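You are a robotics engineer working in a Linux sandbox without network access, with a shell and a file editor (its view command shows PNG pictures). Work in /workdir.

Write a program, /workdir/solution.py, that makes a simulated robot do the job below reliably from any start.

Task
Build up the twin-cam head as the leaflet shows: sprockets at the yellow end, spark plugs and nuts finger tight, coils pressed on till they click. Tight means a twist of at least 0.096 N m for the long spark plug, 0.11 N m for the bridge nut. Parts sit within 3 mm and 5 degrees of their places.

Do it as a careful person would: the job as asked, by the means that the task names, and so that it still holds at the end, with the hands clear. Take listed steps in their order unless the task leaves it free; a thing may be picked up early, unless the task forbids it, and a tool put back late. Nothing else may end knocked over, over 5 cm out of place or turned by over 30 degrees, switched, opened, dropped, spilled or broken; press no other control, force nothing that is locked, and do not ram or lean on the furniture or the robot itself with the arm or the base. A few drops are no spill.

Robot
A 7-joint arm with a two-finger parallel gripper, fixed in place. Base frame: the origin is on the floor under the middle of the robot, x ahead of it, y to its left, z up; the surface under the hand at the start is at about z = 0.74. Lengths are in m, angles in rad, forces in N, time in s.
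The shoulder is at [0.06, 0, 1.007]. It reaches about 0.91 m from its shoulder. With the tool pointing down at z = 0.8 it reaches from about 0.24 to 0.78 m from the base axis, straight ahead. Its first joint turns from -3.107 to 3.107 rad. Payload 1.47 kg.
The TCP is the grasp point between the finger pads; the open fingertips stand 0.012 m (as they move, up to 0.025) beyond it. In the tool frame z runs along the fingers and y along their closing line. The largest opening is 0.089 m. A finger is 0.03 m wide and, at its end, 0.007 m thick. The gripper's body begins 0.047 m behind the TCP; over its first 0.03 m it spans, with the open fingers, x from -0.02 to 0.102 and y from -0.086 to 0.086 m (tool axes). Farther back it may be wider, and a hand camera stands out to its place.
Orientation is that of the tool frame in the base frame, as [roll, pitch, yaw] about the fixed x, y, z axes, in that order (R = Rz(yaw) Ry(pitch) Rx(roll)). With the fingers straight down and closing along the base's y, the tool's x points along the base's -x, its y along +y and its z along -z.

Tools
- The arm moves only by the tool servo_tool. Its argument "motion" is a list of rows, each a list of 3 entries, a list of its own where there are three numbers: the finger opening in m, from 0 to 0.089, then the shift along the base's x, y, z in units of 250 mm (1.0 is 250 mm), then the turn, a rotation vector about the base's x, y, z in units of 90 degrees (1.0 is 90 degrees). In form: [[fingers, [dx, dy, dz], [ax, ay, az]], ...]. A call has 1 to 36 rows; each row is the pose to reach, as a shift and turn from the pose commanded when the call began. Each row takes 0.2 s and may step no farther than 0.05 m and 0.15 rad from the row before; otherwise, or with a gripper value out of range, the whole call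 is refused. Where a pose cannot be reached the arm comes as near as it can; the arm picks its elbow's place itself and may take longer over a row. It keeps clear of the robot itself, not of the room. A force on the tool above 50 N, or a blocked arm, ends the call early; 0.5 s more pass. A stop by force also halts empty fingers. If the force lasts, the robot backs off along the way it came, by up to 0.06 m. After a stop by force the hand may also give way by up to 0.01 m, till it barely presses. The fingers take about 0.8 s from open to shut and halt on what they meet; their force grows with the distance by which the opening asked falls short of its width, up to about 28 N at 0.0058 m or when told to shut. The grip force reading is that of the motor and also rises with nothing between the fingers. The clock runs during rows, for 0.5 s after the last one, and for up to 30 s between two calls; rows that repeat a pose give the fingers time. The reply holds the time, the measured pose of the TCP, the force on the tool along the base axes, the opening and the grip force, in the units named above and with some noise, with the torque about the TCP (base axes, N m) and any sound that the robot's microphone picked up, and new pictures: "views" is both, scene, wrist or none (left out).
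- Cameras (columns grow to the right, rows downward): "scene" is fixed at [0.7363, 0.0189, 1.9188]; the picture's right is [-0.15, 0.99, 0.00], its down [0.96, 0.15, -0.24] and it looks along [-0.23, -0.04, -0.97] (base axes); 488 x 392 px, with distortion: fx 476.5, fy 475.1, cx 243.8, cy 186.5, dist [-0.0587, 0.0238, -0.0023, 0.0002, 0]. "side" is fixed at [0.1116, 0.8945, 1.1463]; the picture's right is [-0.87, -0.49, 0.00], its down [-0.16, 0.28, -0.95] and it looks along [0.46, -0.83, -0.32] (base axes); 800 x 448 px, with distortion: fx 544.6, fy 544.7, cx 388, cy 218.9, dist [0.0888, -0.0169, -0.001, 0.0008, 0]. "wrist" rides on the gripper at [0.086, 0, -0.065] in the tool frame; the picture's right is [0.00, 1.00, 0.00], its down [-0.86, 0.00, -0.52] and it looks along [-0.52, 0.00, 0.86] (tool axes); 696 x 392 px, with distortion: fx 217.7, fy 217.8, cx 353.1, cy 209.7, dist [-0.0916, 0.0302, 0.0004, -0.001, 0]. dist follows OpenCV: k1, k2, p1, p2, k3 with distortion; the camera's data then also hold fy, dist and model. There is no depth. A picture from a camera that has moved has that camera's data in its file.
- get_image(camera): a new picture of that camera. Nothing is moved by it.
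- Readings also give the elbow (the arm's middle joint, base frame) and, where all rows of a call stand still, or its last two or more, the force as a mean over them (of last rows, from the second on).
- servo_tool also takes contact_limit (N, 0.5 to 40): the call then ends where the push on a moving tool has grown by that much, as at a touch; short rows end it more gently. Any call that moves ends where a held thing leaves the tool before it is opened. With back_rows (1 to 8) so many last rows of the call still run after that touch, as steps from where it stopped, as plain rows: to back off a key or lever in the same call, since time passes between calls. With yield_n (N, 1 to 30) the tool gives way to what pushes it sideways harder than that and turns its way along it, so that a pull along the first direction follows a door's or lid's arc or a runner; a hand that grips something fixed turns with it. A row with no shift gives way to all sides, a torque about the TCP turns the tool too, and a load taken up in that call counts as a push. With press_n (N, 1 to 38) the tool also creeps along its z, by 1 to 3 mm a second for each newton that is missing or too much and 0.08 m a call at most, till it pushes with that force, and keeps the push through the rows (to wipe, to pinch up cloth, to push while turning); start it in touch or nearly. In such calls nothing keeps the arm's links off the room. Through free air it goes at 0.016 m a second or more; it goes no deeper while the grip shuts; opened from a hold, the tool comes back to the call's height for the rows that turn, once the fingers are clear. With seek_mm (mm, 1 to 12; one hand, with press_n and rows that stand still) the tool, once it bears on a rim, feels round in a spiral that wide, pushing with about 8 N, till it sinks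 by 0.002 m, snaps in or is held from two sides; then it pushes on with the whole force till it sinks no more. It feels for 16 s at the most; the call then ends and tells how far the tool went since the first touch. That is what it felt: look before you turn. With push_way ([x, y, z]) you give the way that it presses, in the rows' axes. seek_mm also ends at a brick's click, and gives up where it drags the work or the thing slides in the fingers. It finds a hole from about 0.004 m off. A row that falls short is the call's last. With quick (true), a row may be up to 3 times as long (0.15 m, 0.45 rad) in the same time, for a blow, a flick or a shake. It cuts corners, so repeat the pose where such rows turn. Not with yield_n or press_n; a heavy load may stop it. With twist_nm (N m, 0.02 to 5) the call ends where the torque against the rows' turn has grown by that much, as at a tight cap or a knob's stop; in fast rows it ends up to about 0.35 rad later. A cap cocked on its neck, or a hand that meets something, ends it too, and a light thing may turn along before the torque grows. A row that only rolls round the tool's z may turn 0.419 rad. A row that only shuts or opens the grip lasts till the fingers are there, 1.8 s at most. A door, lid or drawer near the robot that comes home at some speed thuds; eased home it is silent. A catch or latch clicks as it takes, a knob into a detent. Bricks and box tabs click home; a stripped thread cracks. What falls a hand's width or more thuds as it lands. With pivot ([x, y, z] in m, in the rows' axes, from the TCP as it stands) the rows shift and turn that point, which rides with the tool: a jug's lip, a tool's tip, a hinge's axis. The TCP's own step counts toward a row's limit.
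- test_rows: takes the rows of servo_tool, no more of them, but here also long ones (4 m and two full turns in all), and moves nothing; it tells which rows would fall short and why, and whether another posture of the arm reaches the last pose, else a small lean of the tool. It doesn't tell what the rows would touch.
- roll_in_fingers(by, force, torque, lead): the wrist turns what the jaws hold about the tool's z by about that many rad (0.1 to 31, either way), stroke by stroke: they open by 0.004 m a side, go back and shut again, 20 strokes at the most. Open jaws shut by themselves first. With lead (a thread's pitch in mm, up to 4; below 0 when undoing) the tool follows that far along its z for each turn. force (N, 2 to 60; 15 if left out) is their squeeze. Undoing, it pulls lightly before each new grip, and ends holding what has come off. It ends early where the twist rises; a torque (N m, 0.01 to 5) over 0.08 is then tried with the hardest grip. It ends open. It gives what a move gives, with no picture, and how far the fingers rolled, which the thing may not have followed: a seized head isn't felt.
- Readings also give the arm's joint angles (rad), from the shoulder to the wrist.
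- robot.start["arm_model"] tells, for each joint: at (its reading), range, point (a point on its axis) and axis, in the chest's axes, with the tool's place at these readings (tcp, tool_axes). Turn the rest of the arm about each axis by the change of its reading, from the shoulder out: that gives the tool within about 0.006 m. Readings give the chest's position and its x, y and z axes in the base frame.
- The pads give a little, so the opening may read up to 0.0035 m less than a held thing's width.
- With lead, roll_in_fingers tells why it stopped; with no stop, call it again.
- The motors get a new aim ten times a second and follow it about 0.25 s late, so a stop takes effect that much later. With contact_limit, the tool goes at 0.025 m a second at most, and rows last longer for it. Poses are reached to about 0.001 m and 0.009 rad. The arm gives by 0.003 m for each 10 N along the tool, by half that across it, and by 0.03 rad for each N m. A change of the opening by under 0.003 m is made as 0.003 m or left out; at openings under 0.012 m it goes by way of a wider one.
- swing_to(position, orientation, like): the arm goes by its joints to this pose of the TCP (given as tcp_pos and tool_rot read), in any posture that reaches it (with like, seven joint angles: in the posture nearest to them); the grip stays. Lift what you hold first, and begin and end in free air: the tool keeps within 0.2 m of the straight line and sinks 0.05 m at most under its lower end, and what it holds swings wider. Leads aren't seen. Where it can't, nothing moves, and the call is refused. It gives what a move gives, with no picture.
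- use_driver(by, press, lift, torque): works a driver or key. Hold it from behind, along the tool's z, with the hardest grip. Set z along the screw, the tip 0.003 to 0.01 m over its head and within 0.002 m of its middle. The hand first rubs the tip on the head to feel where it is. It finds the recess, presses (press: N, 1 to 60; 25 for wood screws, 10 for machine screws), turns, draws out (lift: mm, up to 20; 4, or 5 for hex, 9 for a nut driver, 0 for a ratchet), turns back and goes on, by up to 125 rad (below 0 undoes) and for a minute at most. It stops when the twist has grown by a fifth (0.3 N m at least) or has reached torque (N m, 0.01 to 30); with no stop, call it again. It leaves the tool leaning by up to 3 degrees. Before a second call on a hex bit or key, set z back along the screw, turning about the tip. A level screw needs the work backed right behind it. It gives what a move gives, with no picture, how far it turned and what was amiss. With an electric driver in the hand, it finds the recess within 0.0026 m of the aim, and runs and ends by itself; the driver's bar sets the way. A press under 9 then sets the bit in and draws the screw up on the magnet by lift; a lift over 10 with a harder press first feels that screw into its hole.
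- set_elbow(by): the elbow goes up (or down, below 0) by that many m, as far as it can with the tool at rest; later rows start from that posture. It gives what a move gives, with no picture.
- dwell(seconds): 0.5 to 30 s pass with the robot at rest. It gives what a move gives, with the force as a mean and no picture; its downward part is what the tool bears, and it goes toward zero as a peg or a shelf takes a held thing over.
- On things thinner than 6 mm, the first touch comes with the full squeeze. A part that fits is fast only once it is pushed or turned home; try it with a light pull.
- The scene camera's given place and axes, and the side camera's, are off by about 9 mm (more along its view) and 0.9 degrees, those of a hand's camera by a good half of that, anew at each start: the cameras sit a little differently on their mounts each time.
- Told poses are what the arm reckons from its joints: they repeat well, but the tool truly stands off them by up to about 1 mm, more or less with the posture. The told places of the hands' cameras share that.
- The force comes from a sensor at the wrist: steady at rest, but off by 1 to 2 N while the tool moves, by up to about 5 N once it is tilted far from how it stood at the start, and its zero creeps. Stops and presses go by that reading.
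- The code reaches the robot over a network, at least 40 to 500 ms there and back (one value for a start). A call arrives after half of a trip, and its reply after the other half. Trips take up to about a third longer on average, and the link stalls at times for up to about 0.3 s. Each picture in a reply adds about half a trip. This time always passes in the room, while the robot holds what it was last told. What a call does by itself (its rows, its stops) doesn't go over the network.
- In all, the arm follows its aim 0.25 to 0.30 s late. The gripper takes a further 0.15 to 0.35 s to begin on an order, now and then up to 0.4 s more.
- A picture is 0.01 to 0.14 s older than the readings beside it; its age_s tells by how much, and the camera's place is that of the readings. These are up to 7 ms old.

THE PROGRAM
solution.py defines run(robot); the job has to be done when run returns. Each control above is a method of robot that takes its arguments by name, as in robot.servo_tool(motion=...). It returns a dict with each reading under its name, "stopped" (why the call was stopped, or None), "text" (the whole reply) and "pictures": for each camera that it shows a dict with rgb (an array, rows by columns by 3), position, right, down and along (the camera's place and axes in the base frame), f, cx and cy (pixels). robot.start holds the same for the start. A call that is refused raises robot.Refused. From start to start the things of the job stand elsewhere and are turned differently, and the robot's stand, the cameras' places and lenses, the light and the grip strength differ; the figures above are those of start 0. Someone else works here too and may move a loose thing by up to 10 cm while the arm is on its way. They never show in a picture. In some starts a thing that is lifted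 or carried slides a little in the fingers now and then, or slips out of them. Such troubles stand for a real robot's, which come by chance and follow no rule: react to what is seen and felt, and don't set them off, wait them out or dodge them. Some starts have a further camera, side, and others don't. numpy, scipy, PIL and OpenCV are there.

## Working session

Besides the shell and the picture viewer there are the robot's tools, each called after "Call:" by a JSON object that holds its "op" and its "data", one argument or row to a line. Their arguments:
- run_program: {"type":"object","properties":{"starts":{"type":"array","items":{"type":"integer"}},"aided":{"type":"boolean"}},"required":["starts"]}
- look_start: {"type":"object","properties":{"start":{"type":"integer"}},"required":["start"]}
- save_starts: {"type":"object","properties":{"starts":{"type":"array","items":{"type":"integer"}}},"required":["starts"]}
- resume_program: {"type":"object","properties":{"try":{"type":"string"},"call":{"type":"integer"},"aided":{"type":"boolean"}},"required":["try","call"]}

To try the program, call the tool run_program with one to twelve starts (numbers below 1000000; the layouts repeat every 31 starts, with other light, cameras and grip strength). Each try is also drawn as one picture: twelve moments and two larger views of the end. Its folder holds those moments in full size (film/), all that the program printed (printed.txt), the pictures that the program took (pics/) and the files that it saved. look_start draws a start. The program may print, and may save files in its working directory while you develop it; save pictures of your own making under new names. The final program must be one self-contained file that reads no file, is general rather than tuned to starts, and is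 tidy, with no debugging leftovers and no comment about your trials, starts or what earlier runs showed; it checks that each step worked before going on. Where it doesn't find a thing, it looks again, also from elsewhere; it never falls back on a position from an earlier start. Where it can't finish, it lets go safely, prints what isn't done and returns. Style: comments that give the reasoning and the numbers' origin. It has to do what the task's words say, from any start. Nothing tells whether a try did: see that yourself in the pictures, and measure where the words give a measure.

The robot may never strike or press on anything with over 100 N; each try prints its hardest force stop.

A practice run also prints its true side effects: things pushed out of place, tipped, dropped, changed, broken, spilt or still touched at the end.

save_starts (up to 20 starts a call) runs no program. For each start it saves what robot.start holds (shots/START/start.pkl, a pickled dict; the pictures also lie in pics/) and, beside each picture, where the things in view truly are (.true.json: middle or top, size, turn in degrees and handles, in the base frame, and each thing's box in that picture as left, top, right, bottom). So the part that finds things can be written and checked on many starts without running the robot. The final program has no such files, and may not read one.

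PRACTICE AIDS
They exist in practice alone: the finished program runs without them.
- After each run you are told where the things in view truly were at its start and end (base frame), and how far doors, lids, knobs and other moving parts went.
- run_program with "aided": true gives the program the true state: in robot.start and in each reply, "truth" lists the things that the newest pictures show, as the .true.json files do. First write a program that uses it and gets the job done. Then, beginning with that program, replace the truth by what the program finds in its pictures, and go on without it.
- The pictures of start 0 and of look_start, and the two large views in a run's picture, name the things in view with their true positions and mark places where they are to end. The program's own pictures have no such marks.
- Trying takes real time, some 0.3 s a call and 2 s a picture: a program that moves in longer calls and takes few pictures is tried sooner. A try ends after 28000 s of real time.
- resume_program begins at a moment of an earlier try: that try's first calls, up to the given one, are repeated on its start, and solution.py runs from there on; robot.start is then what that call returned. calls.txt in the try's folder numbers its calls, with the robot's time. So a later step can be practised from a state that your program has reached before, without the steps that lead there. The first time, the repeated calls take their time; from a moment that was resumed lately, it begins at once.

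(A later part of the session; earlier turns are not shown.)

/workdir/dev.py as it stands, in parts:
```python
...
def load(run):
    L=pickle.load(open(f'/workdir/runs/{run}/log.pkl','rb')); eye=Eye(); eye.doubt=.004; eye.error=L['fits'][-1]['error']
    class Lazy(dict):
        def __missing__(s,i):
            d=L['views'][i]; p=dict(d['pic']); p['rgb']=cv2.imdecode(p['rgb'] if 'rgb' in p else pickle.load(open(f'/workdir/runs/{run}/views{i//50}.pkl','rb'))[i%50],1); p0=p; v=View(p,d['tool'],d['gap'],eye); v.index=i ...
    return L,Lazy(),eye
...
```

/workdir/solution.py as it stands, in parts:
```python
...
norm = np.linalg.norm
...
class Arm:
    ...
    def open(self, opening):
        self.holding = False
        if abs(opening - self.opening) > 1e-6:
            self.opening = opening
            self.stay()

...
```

View /tmp/e1.png

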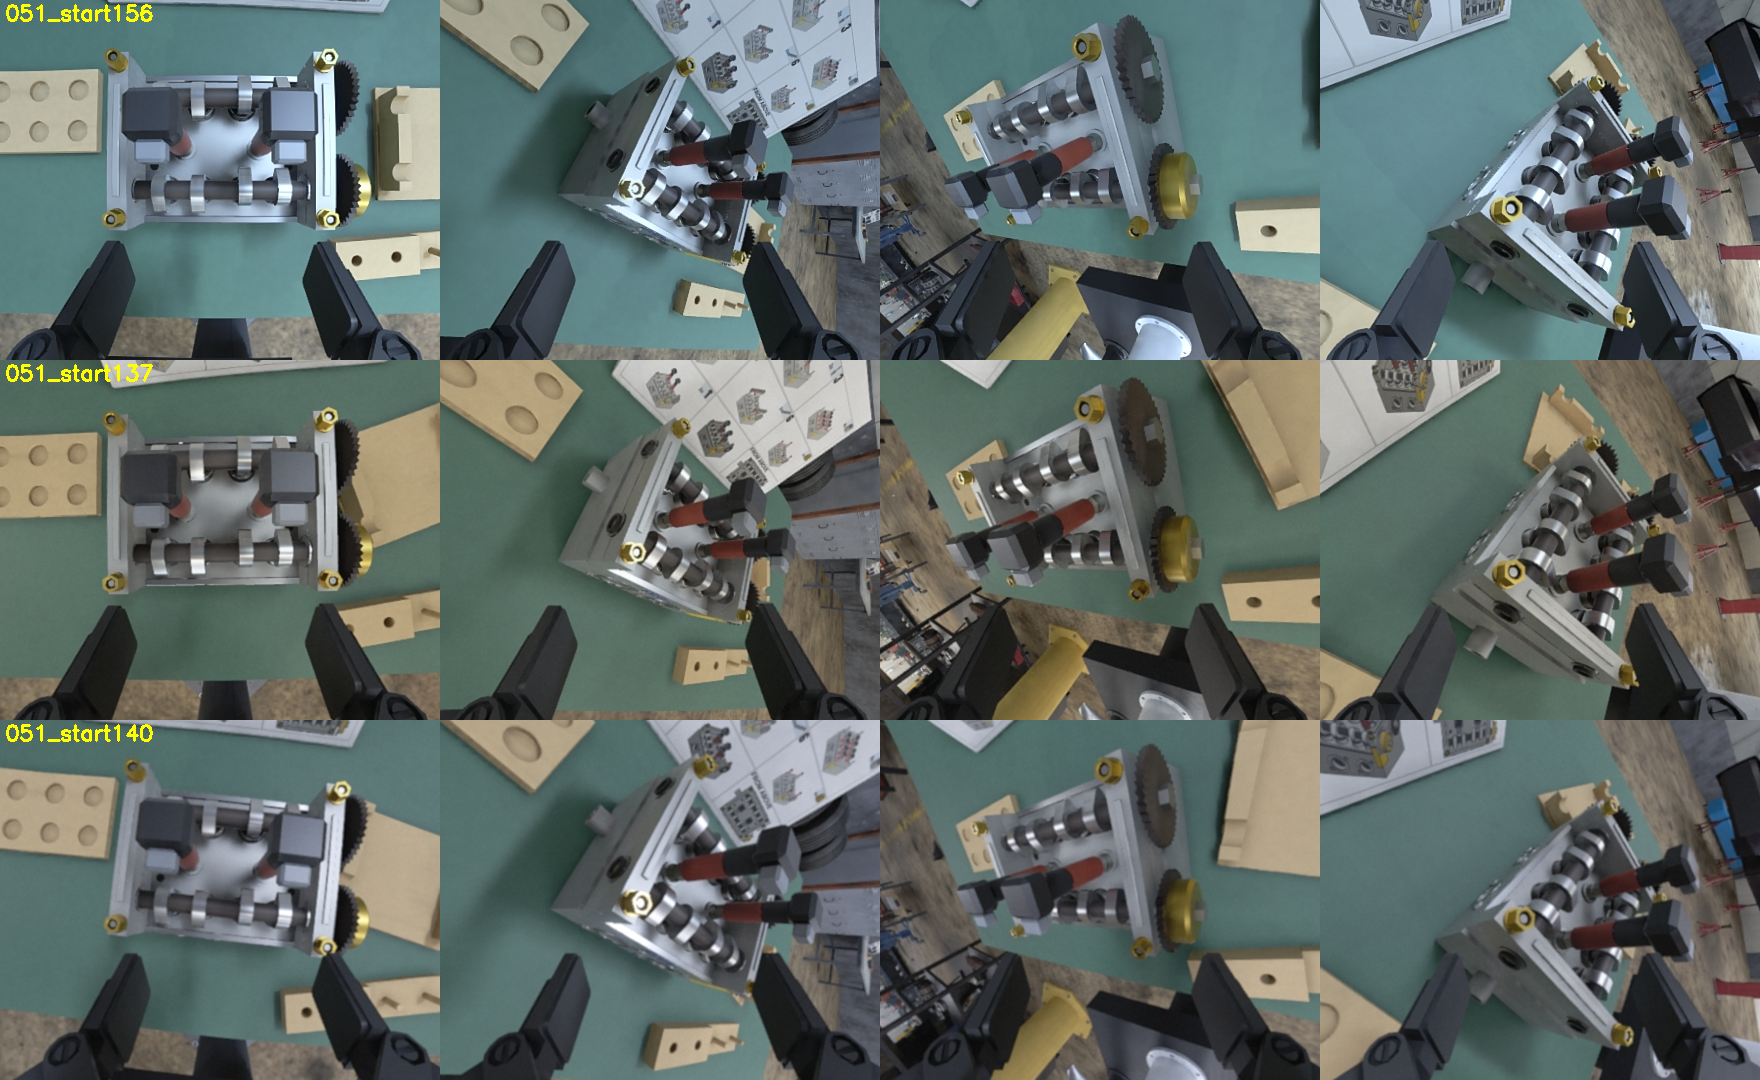

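View /tmp/e2.png

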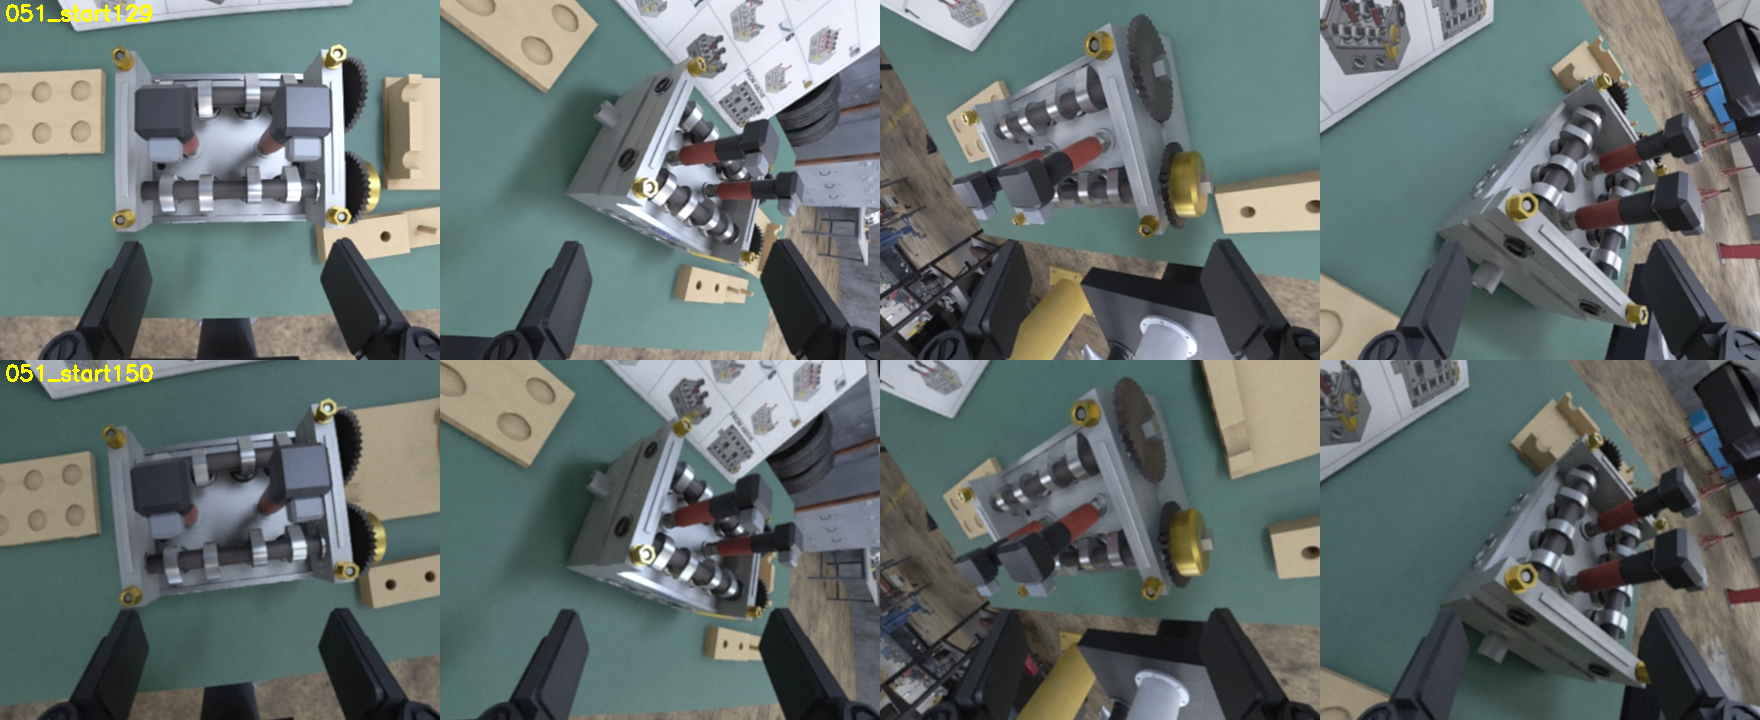

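```bash
cd /workdir; python3 - <<'E'
import glob,json,re,numpy as np,cv2
fs=sorted(glob.glob('/workdir/runs/050_start183/pics/*_wrist.json'),key=lambda f:int(re.findall(r'(\d+)_wrist',f)[0]))
ref=np.array(json.load(open(fs[-9]))['position'])
ov=[f for f in fs if np.linalg.norm(np.array(json.load(open(f))['position'])-ref)<.01]
print([re.findall(r'(\d+)_wrist',f)[0] for f in ov])
ims=[]
for f in (ov[2],ov[-12],ov[-11]):
    im=cv2.resize(cv2.imread(f.replace('.json','.png'))[50:340,220:520],None,fx=2,fy=2,interpolation=cv2.INTER_CUBIC)
    cv2.putText(im,f[-14:-11],(5,20),0,.7,(0,255,255),2); ims.append(im)
cv2.imwrite('/tmp/t8.png',np.hstack(ims))
E
grep -nE "open\(['\"]|pickle|truth|imwrite|imread|np\.save|np\.load|start [0-9]|TODO|debug" solution.py; grep -n "print(" solution.py; sed -n 1,25p solution.py
```

```text
['999']
2164:                print(f"{seat.part.name}: {trouble}")
2197:        print(reason)
2199:    print("Not done: " + ", ".join(undone) if undone else "The head is built up.")
"""Builds up the twin-cam head in the leaflet's order: plugs, tappets, camshafts, bridges, nuts, coils.

All seeing is done with the wrist camera. Every thing has a small model: a colour pattern that finds it
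in pictures laid flat onto the table, edges that fix its pose, and solids that the hand has to keep clear
of. Sizes were measured in close pictures and are written in mm; poses are 4 x 4 matrices in m.
"""
import heapq
from contextlib import suppress
from dataclasses import dataclass, field, replace
from functools import cached_property, lru_cache
from itertools import islice, product, takewhile

import cv2
import numpy as np
from scipy import fft, ndimage, sparse
from scipy.optimize import least_squares
from scipy.sparse.csgraph import dijkstra
from scipy.spatial.transform import Rotation

MM = 0.001
DEG = np.pi / 180
X, Y, Z = np.eye(3)
inv = np.linalg.inv
norm = np.linalg.norm
Traceback (most recent call last):
  File "<stdin>", line 7, in <module>
IndexError: list index out of range
```

View /tmp/t8.png

```text
The path /tmp/t8.png does not exist. Please provide a valid path.
```

```bash
cd /workdir; python3 - <<'E'
import glob,json,re,numpy as np,cv2
n=lambda f:int(re.findall(r'(\d+)_wrist',f)[0])
fs=sorted(glob.glob('/workdir/runs/050_start183/pics/*_wrist.json'),key=n)
ov=[]
for f in fs:
    d=json.load(open(f)); p=np.array(d['position']); a=np.array(d['along']); v=np.array([.42,-.05,.82])-p
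    if v@a/np.linalg.norm(v)>.96 and a[2]<-.93 and np.linalg.norm(v)>.18: ov.append(f)
print([n(f) for f in ov])
ov=[f for f in ov if 350<n(f)<700][:12]
ims=[]
for f in ov:
    im=cv2.resize(cv2.imread(f.replace('.json','.png'))[40:340,200:500],None,fx=1.5,fy=1.5,interpolation=cv2.INTER_CUBIC)
    cv2.putText(im,str(n(f)),(5,20),0,.7,(0,255,255),2); ims.append(im)
while len(ims)%4: ims.append(ims[0]*0)
cv2.imwrite('/tmp/t8.png',np.vstack([np.hstack(ims[i:i+4]) for i in range(0,len(ims),4)]))
E
```

```text
[21, 43, 49, 54, 57, 112, 161, 184, 211, 313, 340, 367, 428, 452, 511, 541, 571, 597, 623, 666, 705, 773, 841, 936, 971, 990, 999]
```

View /tmp/t8.png

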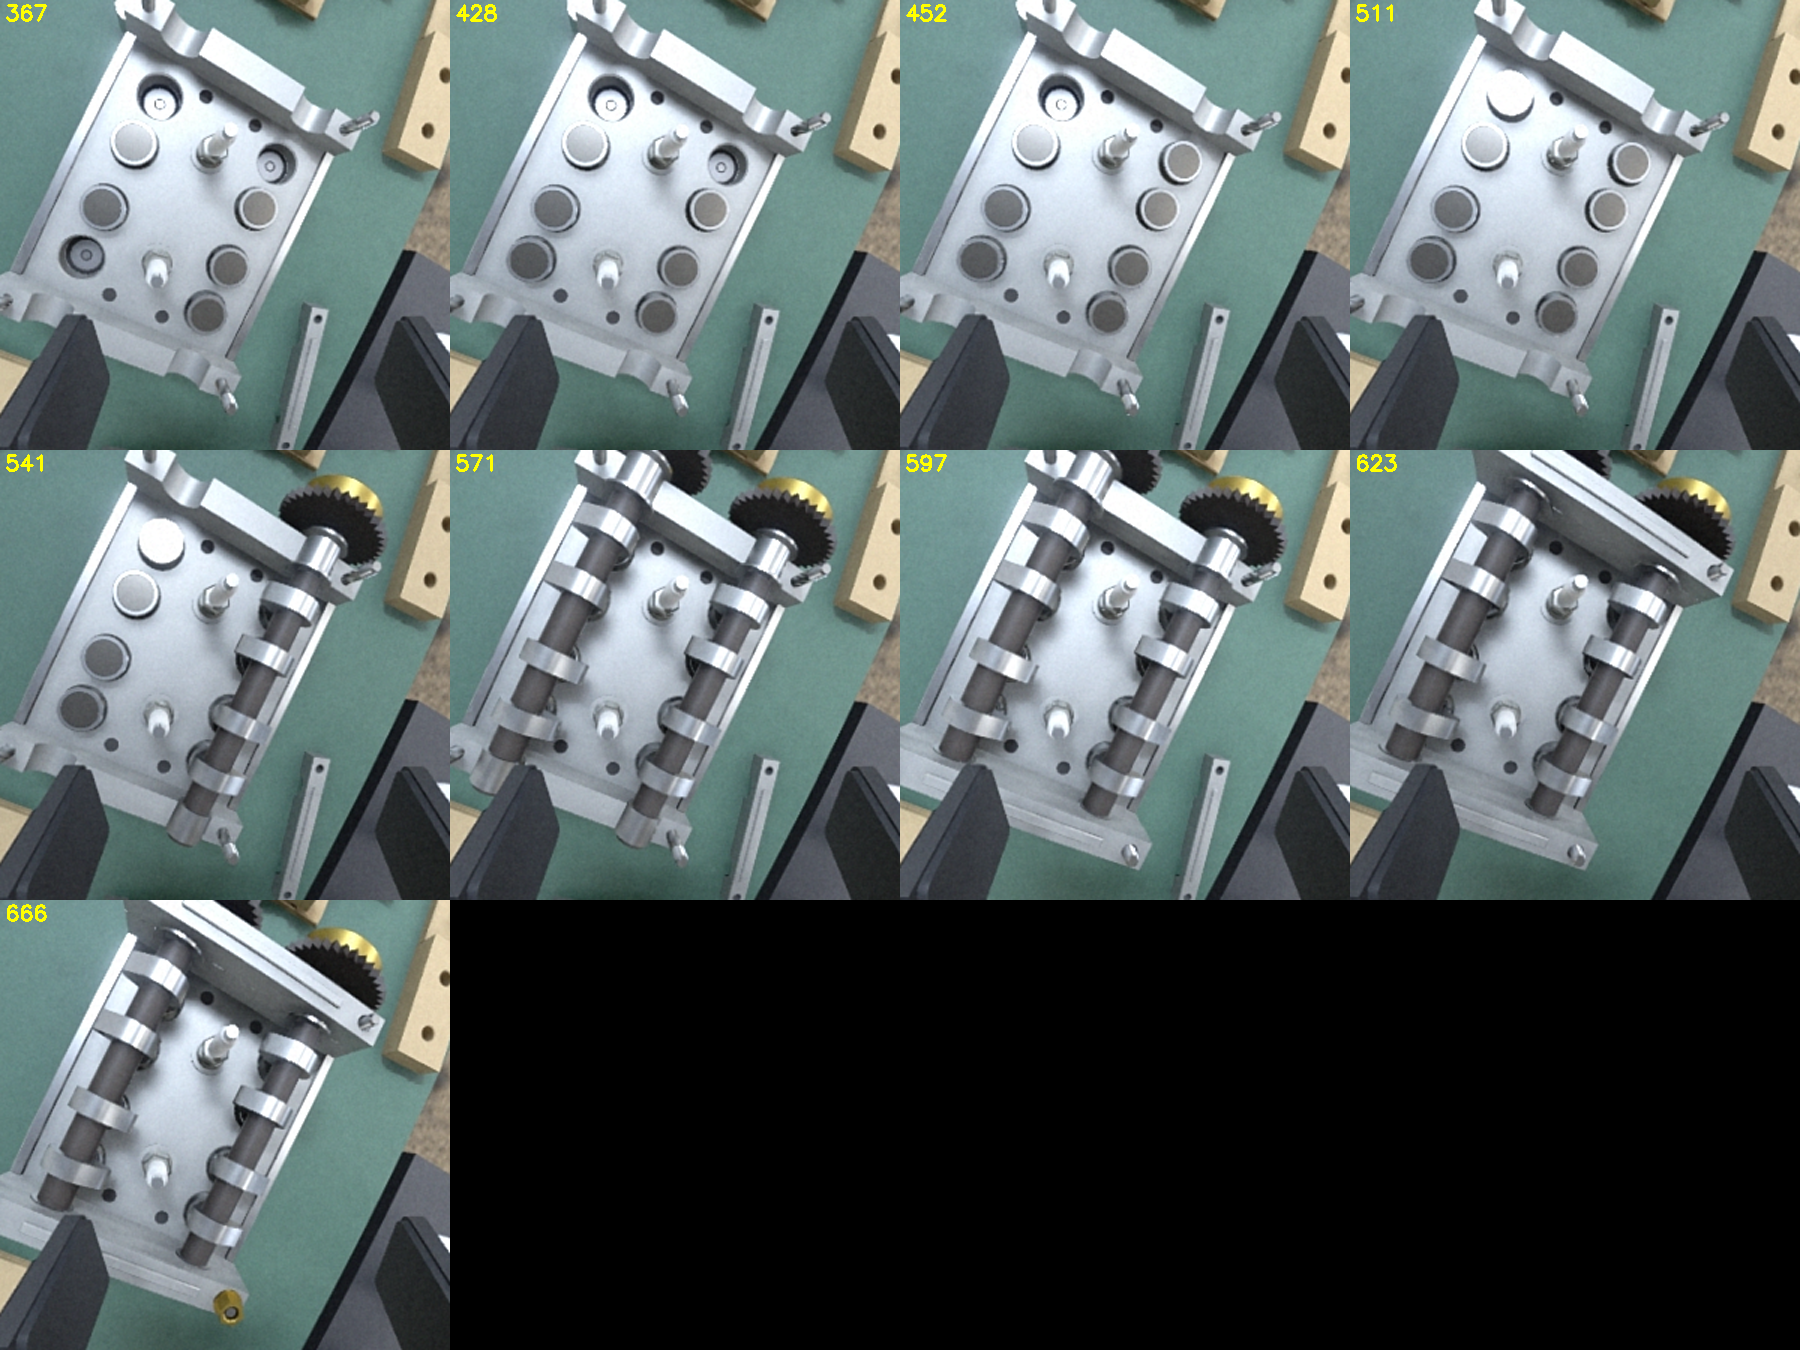

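```bash
cd /workdir; python3 - <<'E'
import glob,re,numpy as np,cv2
n=lambda f:int(re.findall(r'(\d+)_wrist',f)[0])
fs=[f for f in sorted(glob.glob('/workdir/runs/050_start183/pics/*_wrist.png'),key=n) if 490<=n(f)<=515][-6:]
ims=[]
for f in fs:
    im=cv2.resize(cv2.imread(f)[110:350,230:470],None,fx=2,fy=2,interpolation=cv2.INTER_CUBIC)
    cv2.putText(im,str(n(f)),(5,20),0,.7,(0,255,255),2); ims.append(im)
while len(ims)%3: ims.append(ims[0]*0)
cv2.imwrite('/tmp/t9.png',np.vstack([np.hstack(ims[i:i+3]) for i in range(0,len(ims),3)]))
E
cat runs/05[01]_*/printed.txt | sort | uniq -c; cmp core.py solution.py && echo final-is-tested
```

```text
     10 The head is built up.
      1 coil: the coil is not where it was expected
      1 inlet camshaft: it slipped out of the fingers
      1 nut: it slipped out of the fingers
      1 nut: the nut is not where it was expected
      8 tappet: it slipped out of the fingers
final-is-tested
```

View /tmp/t9.png

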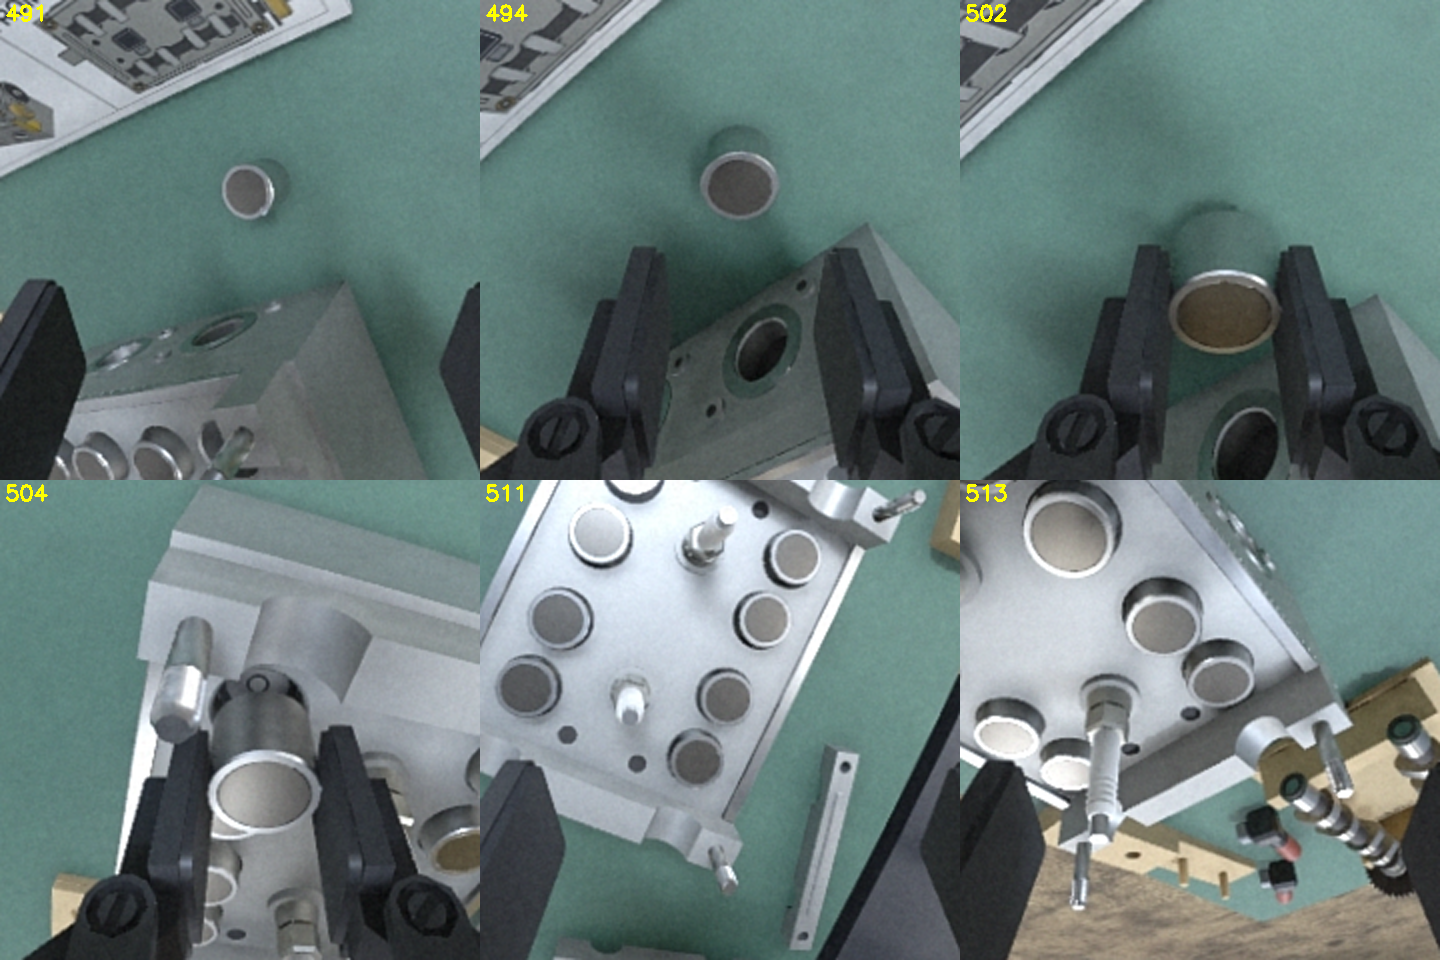

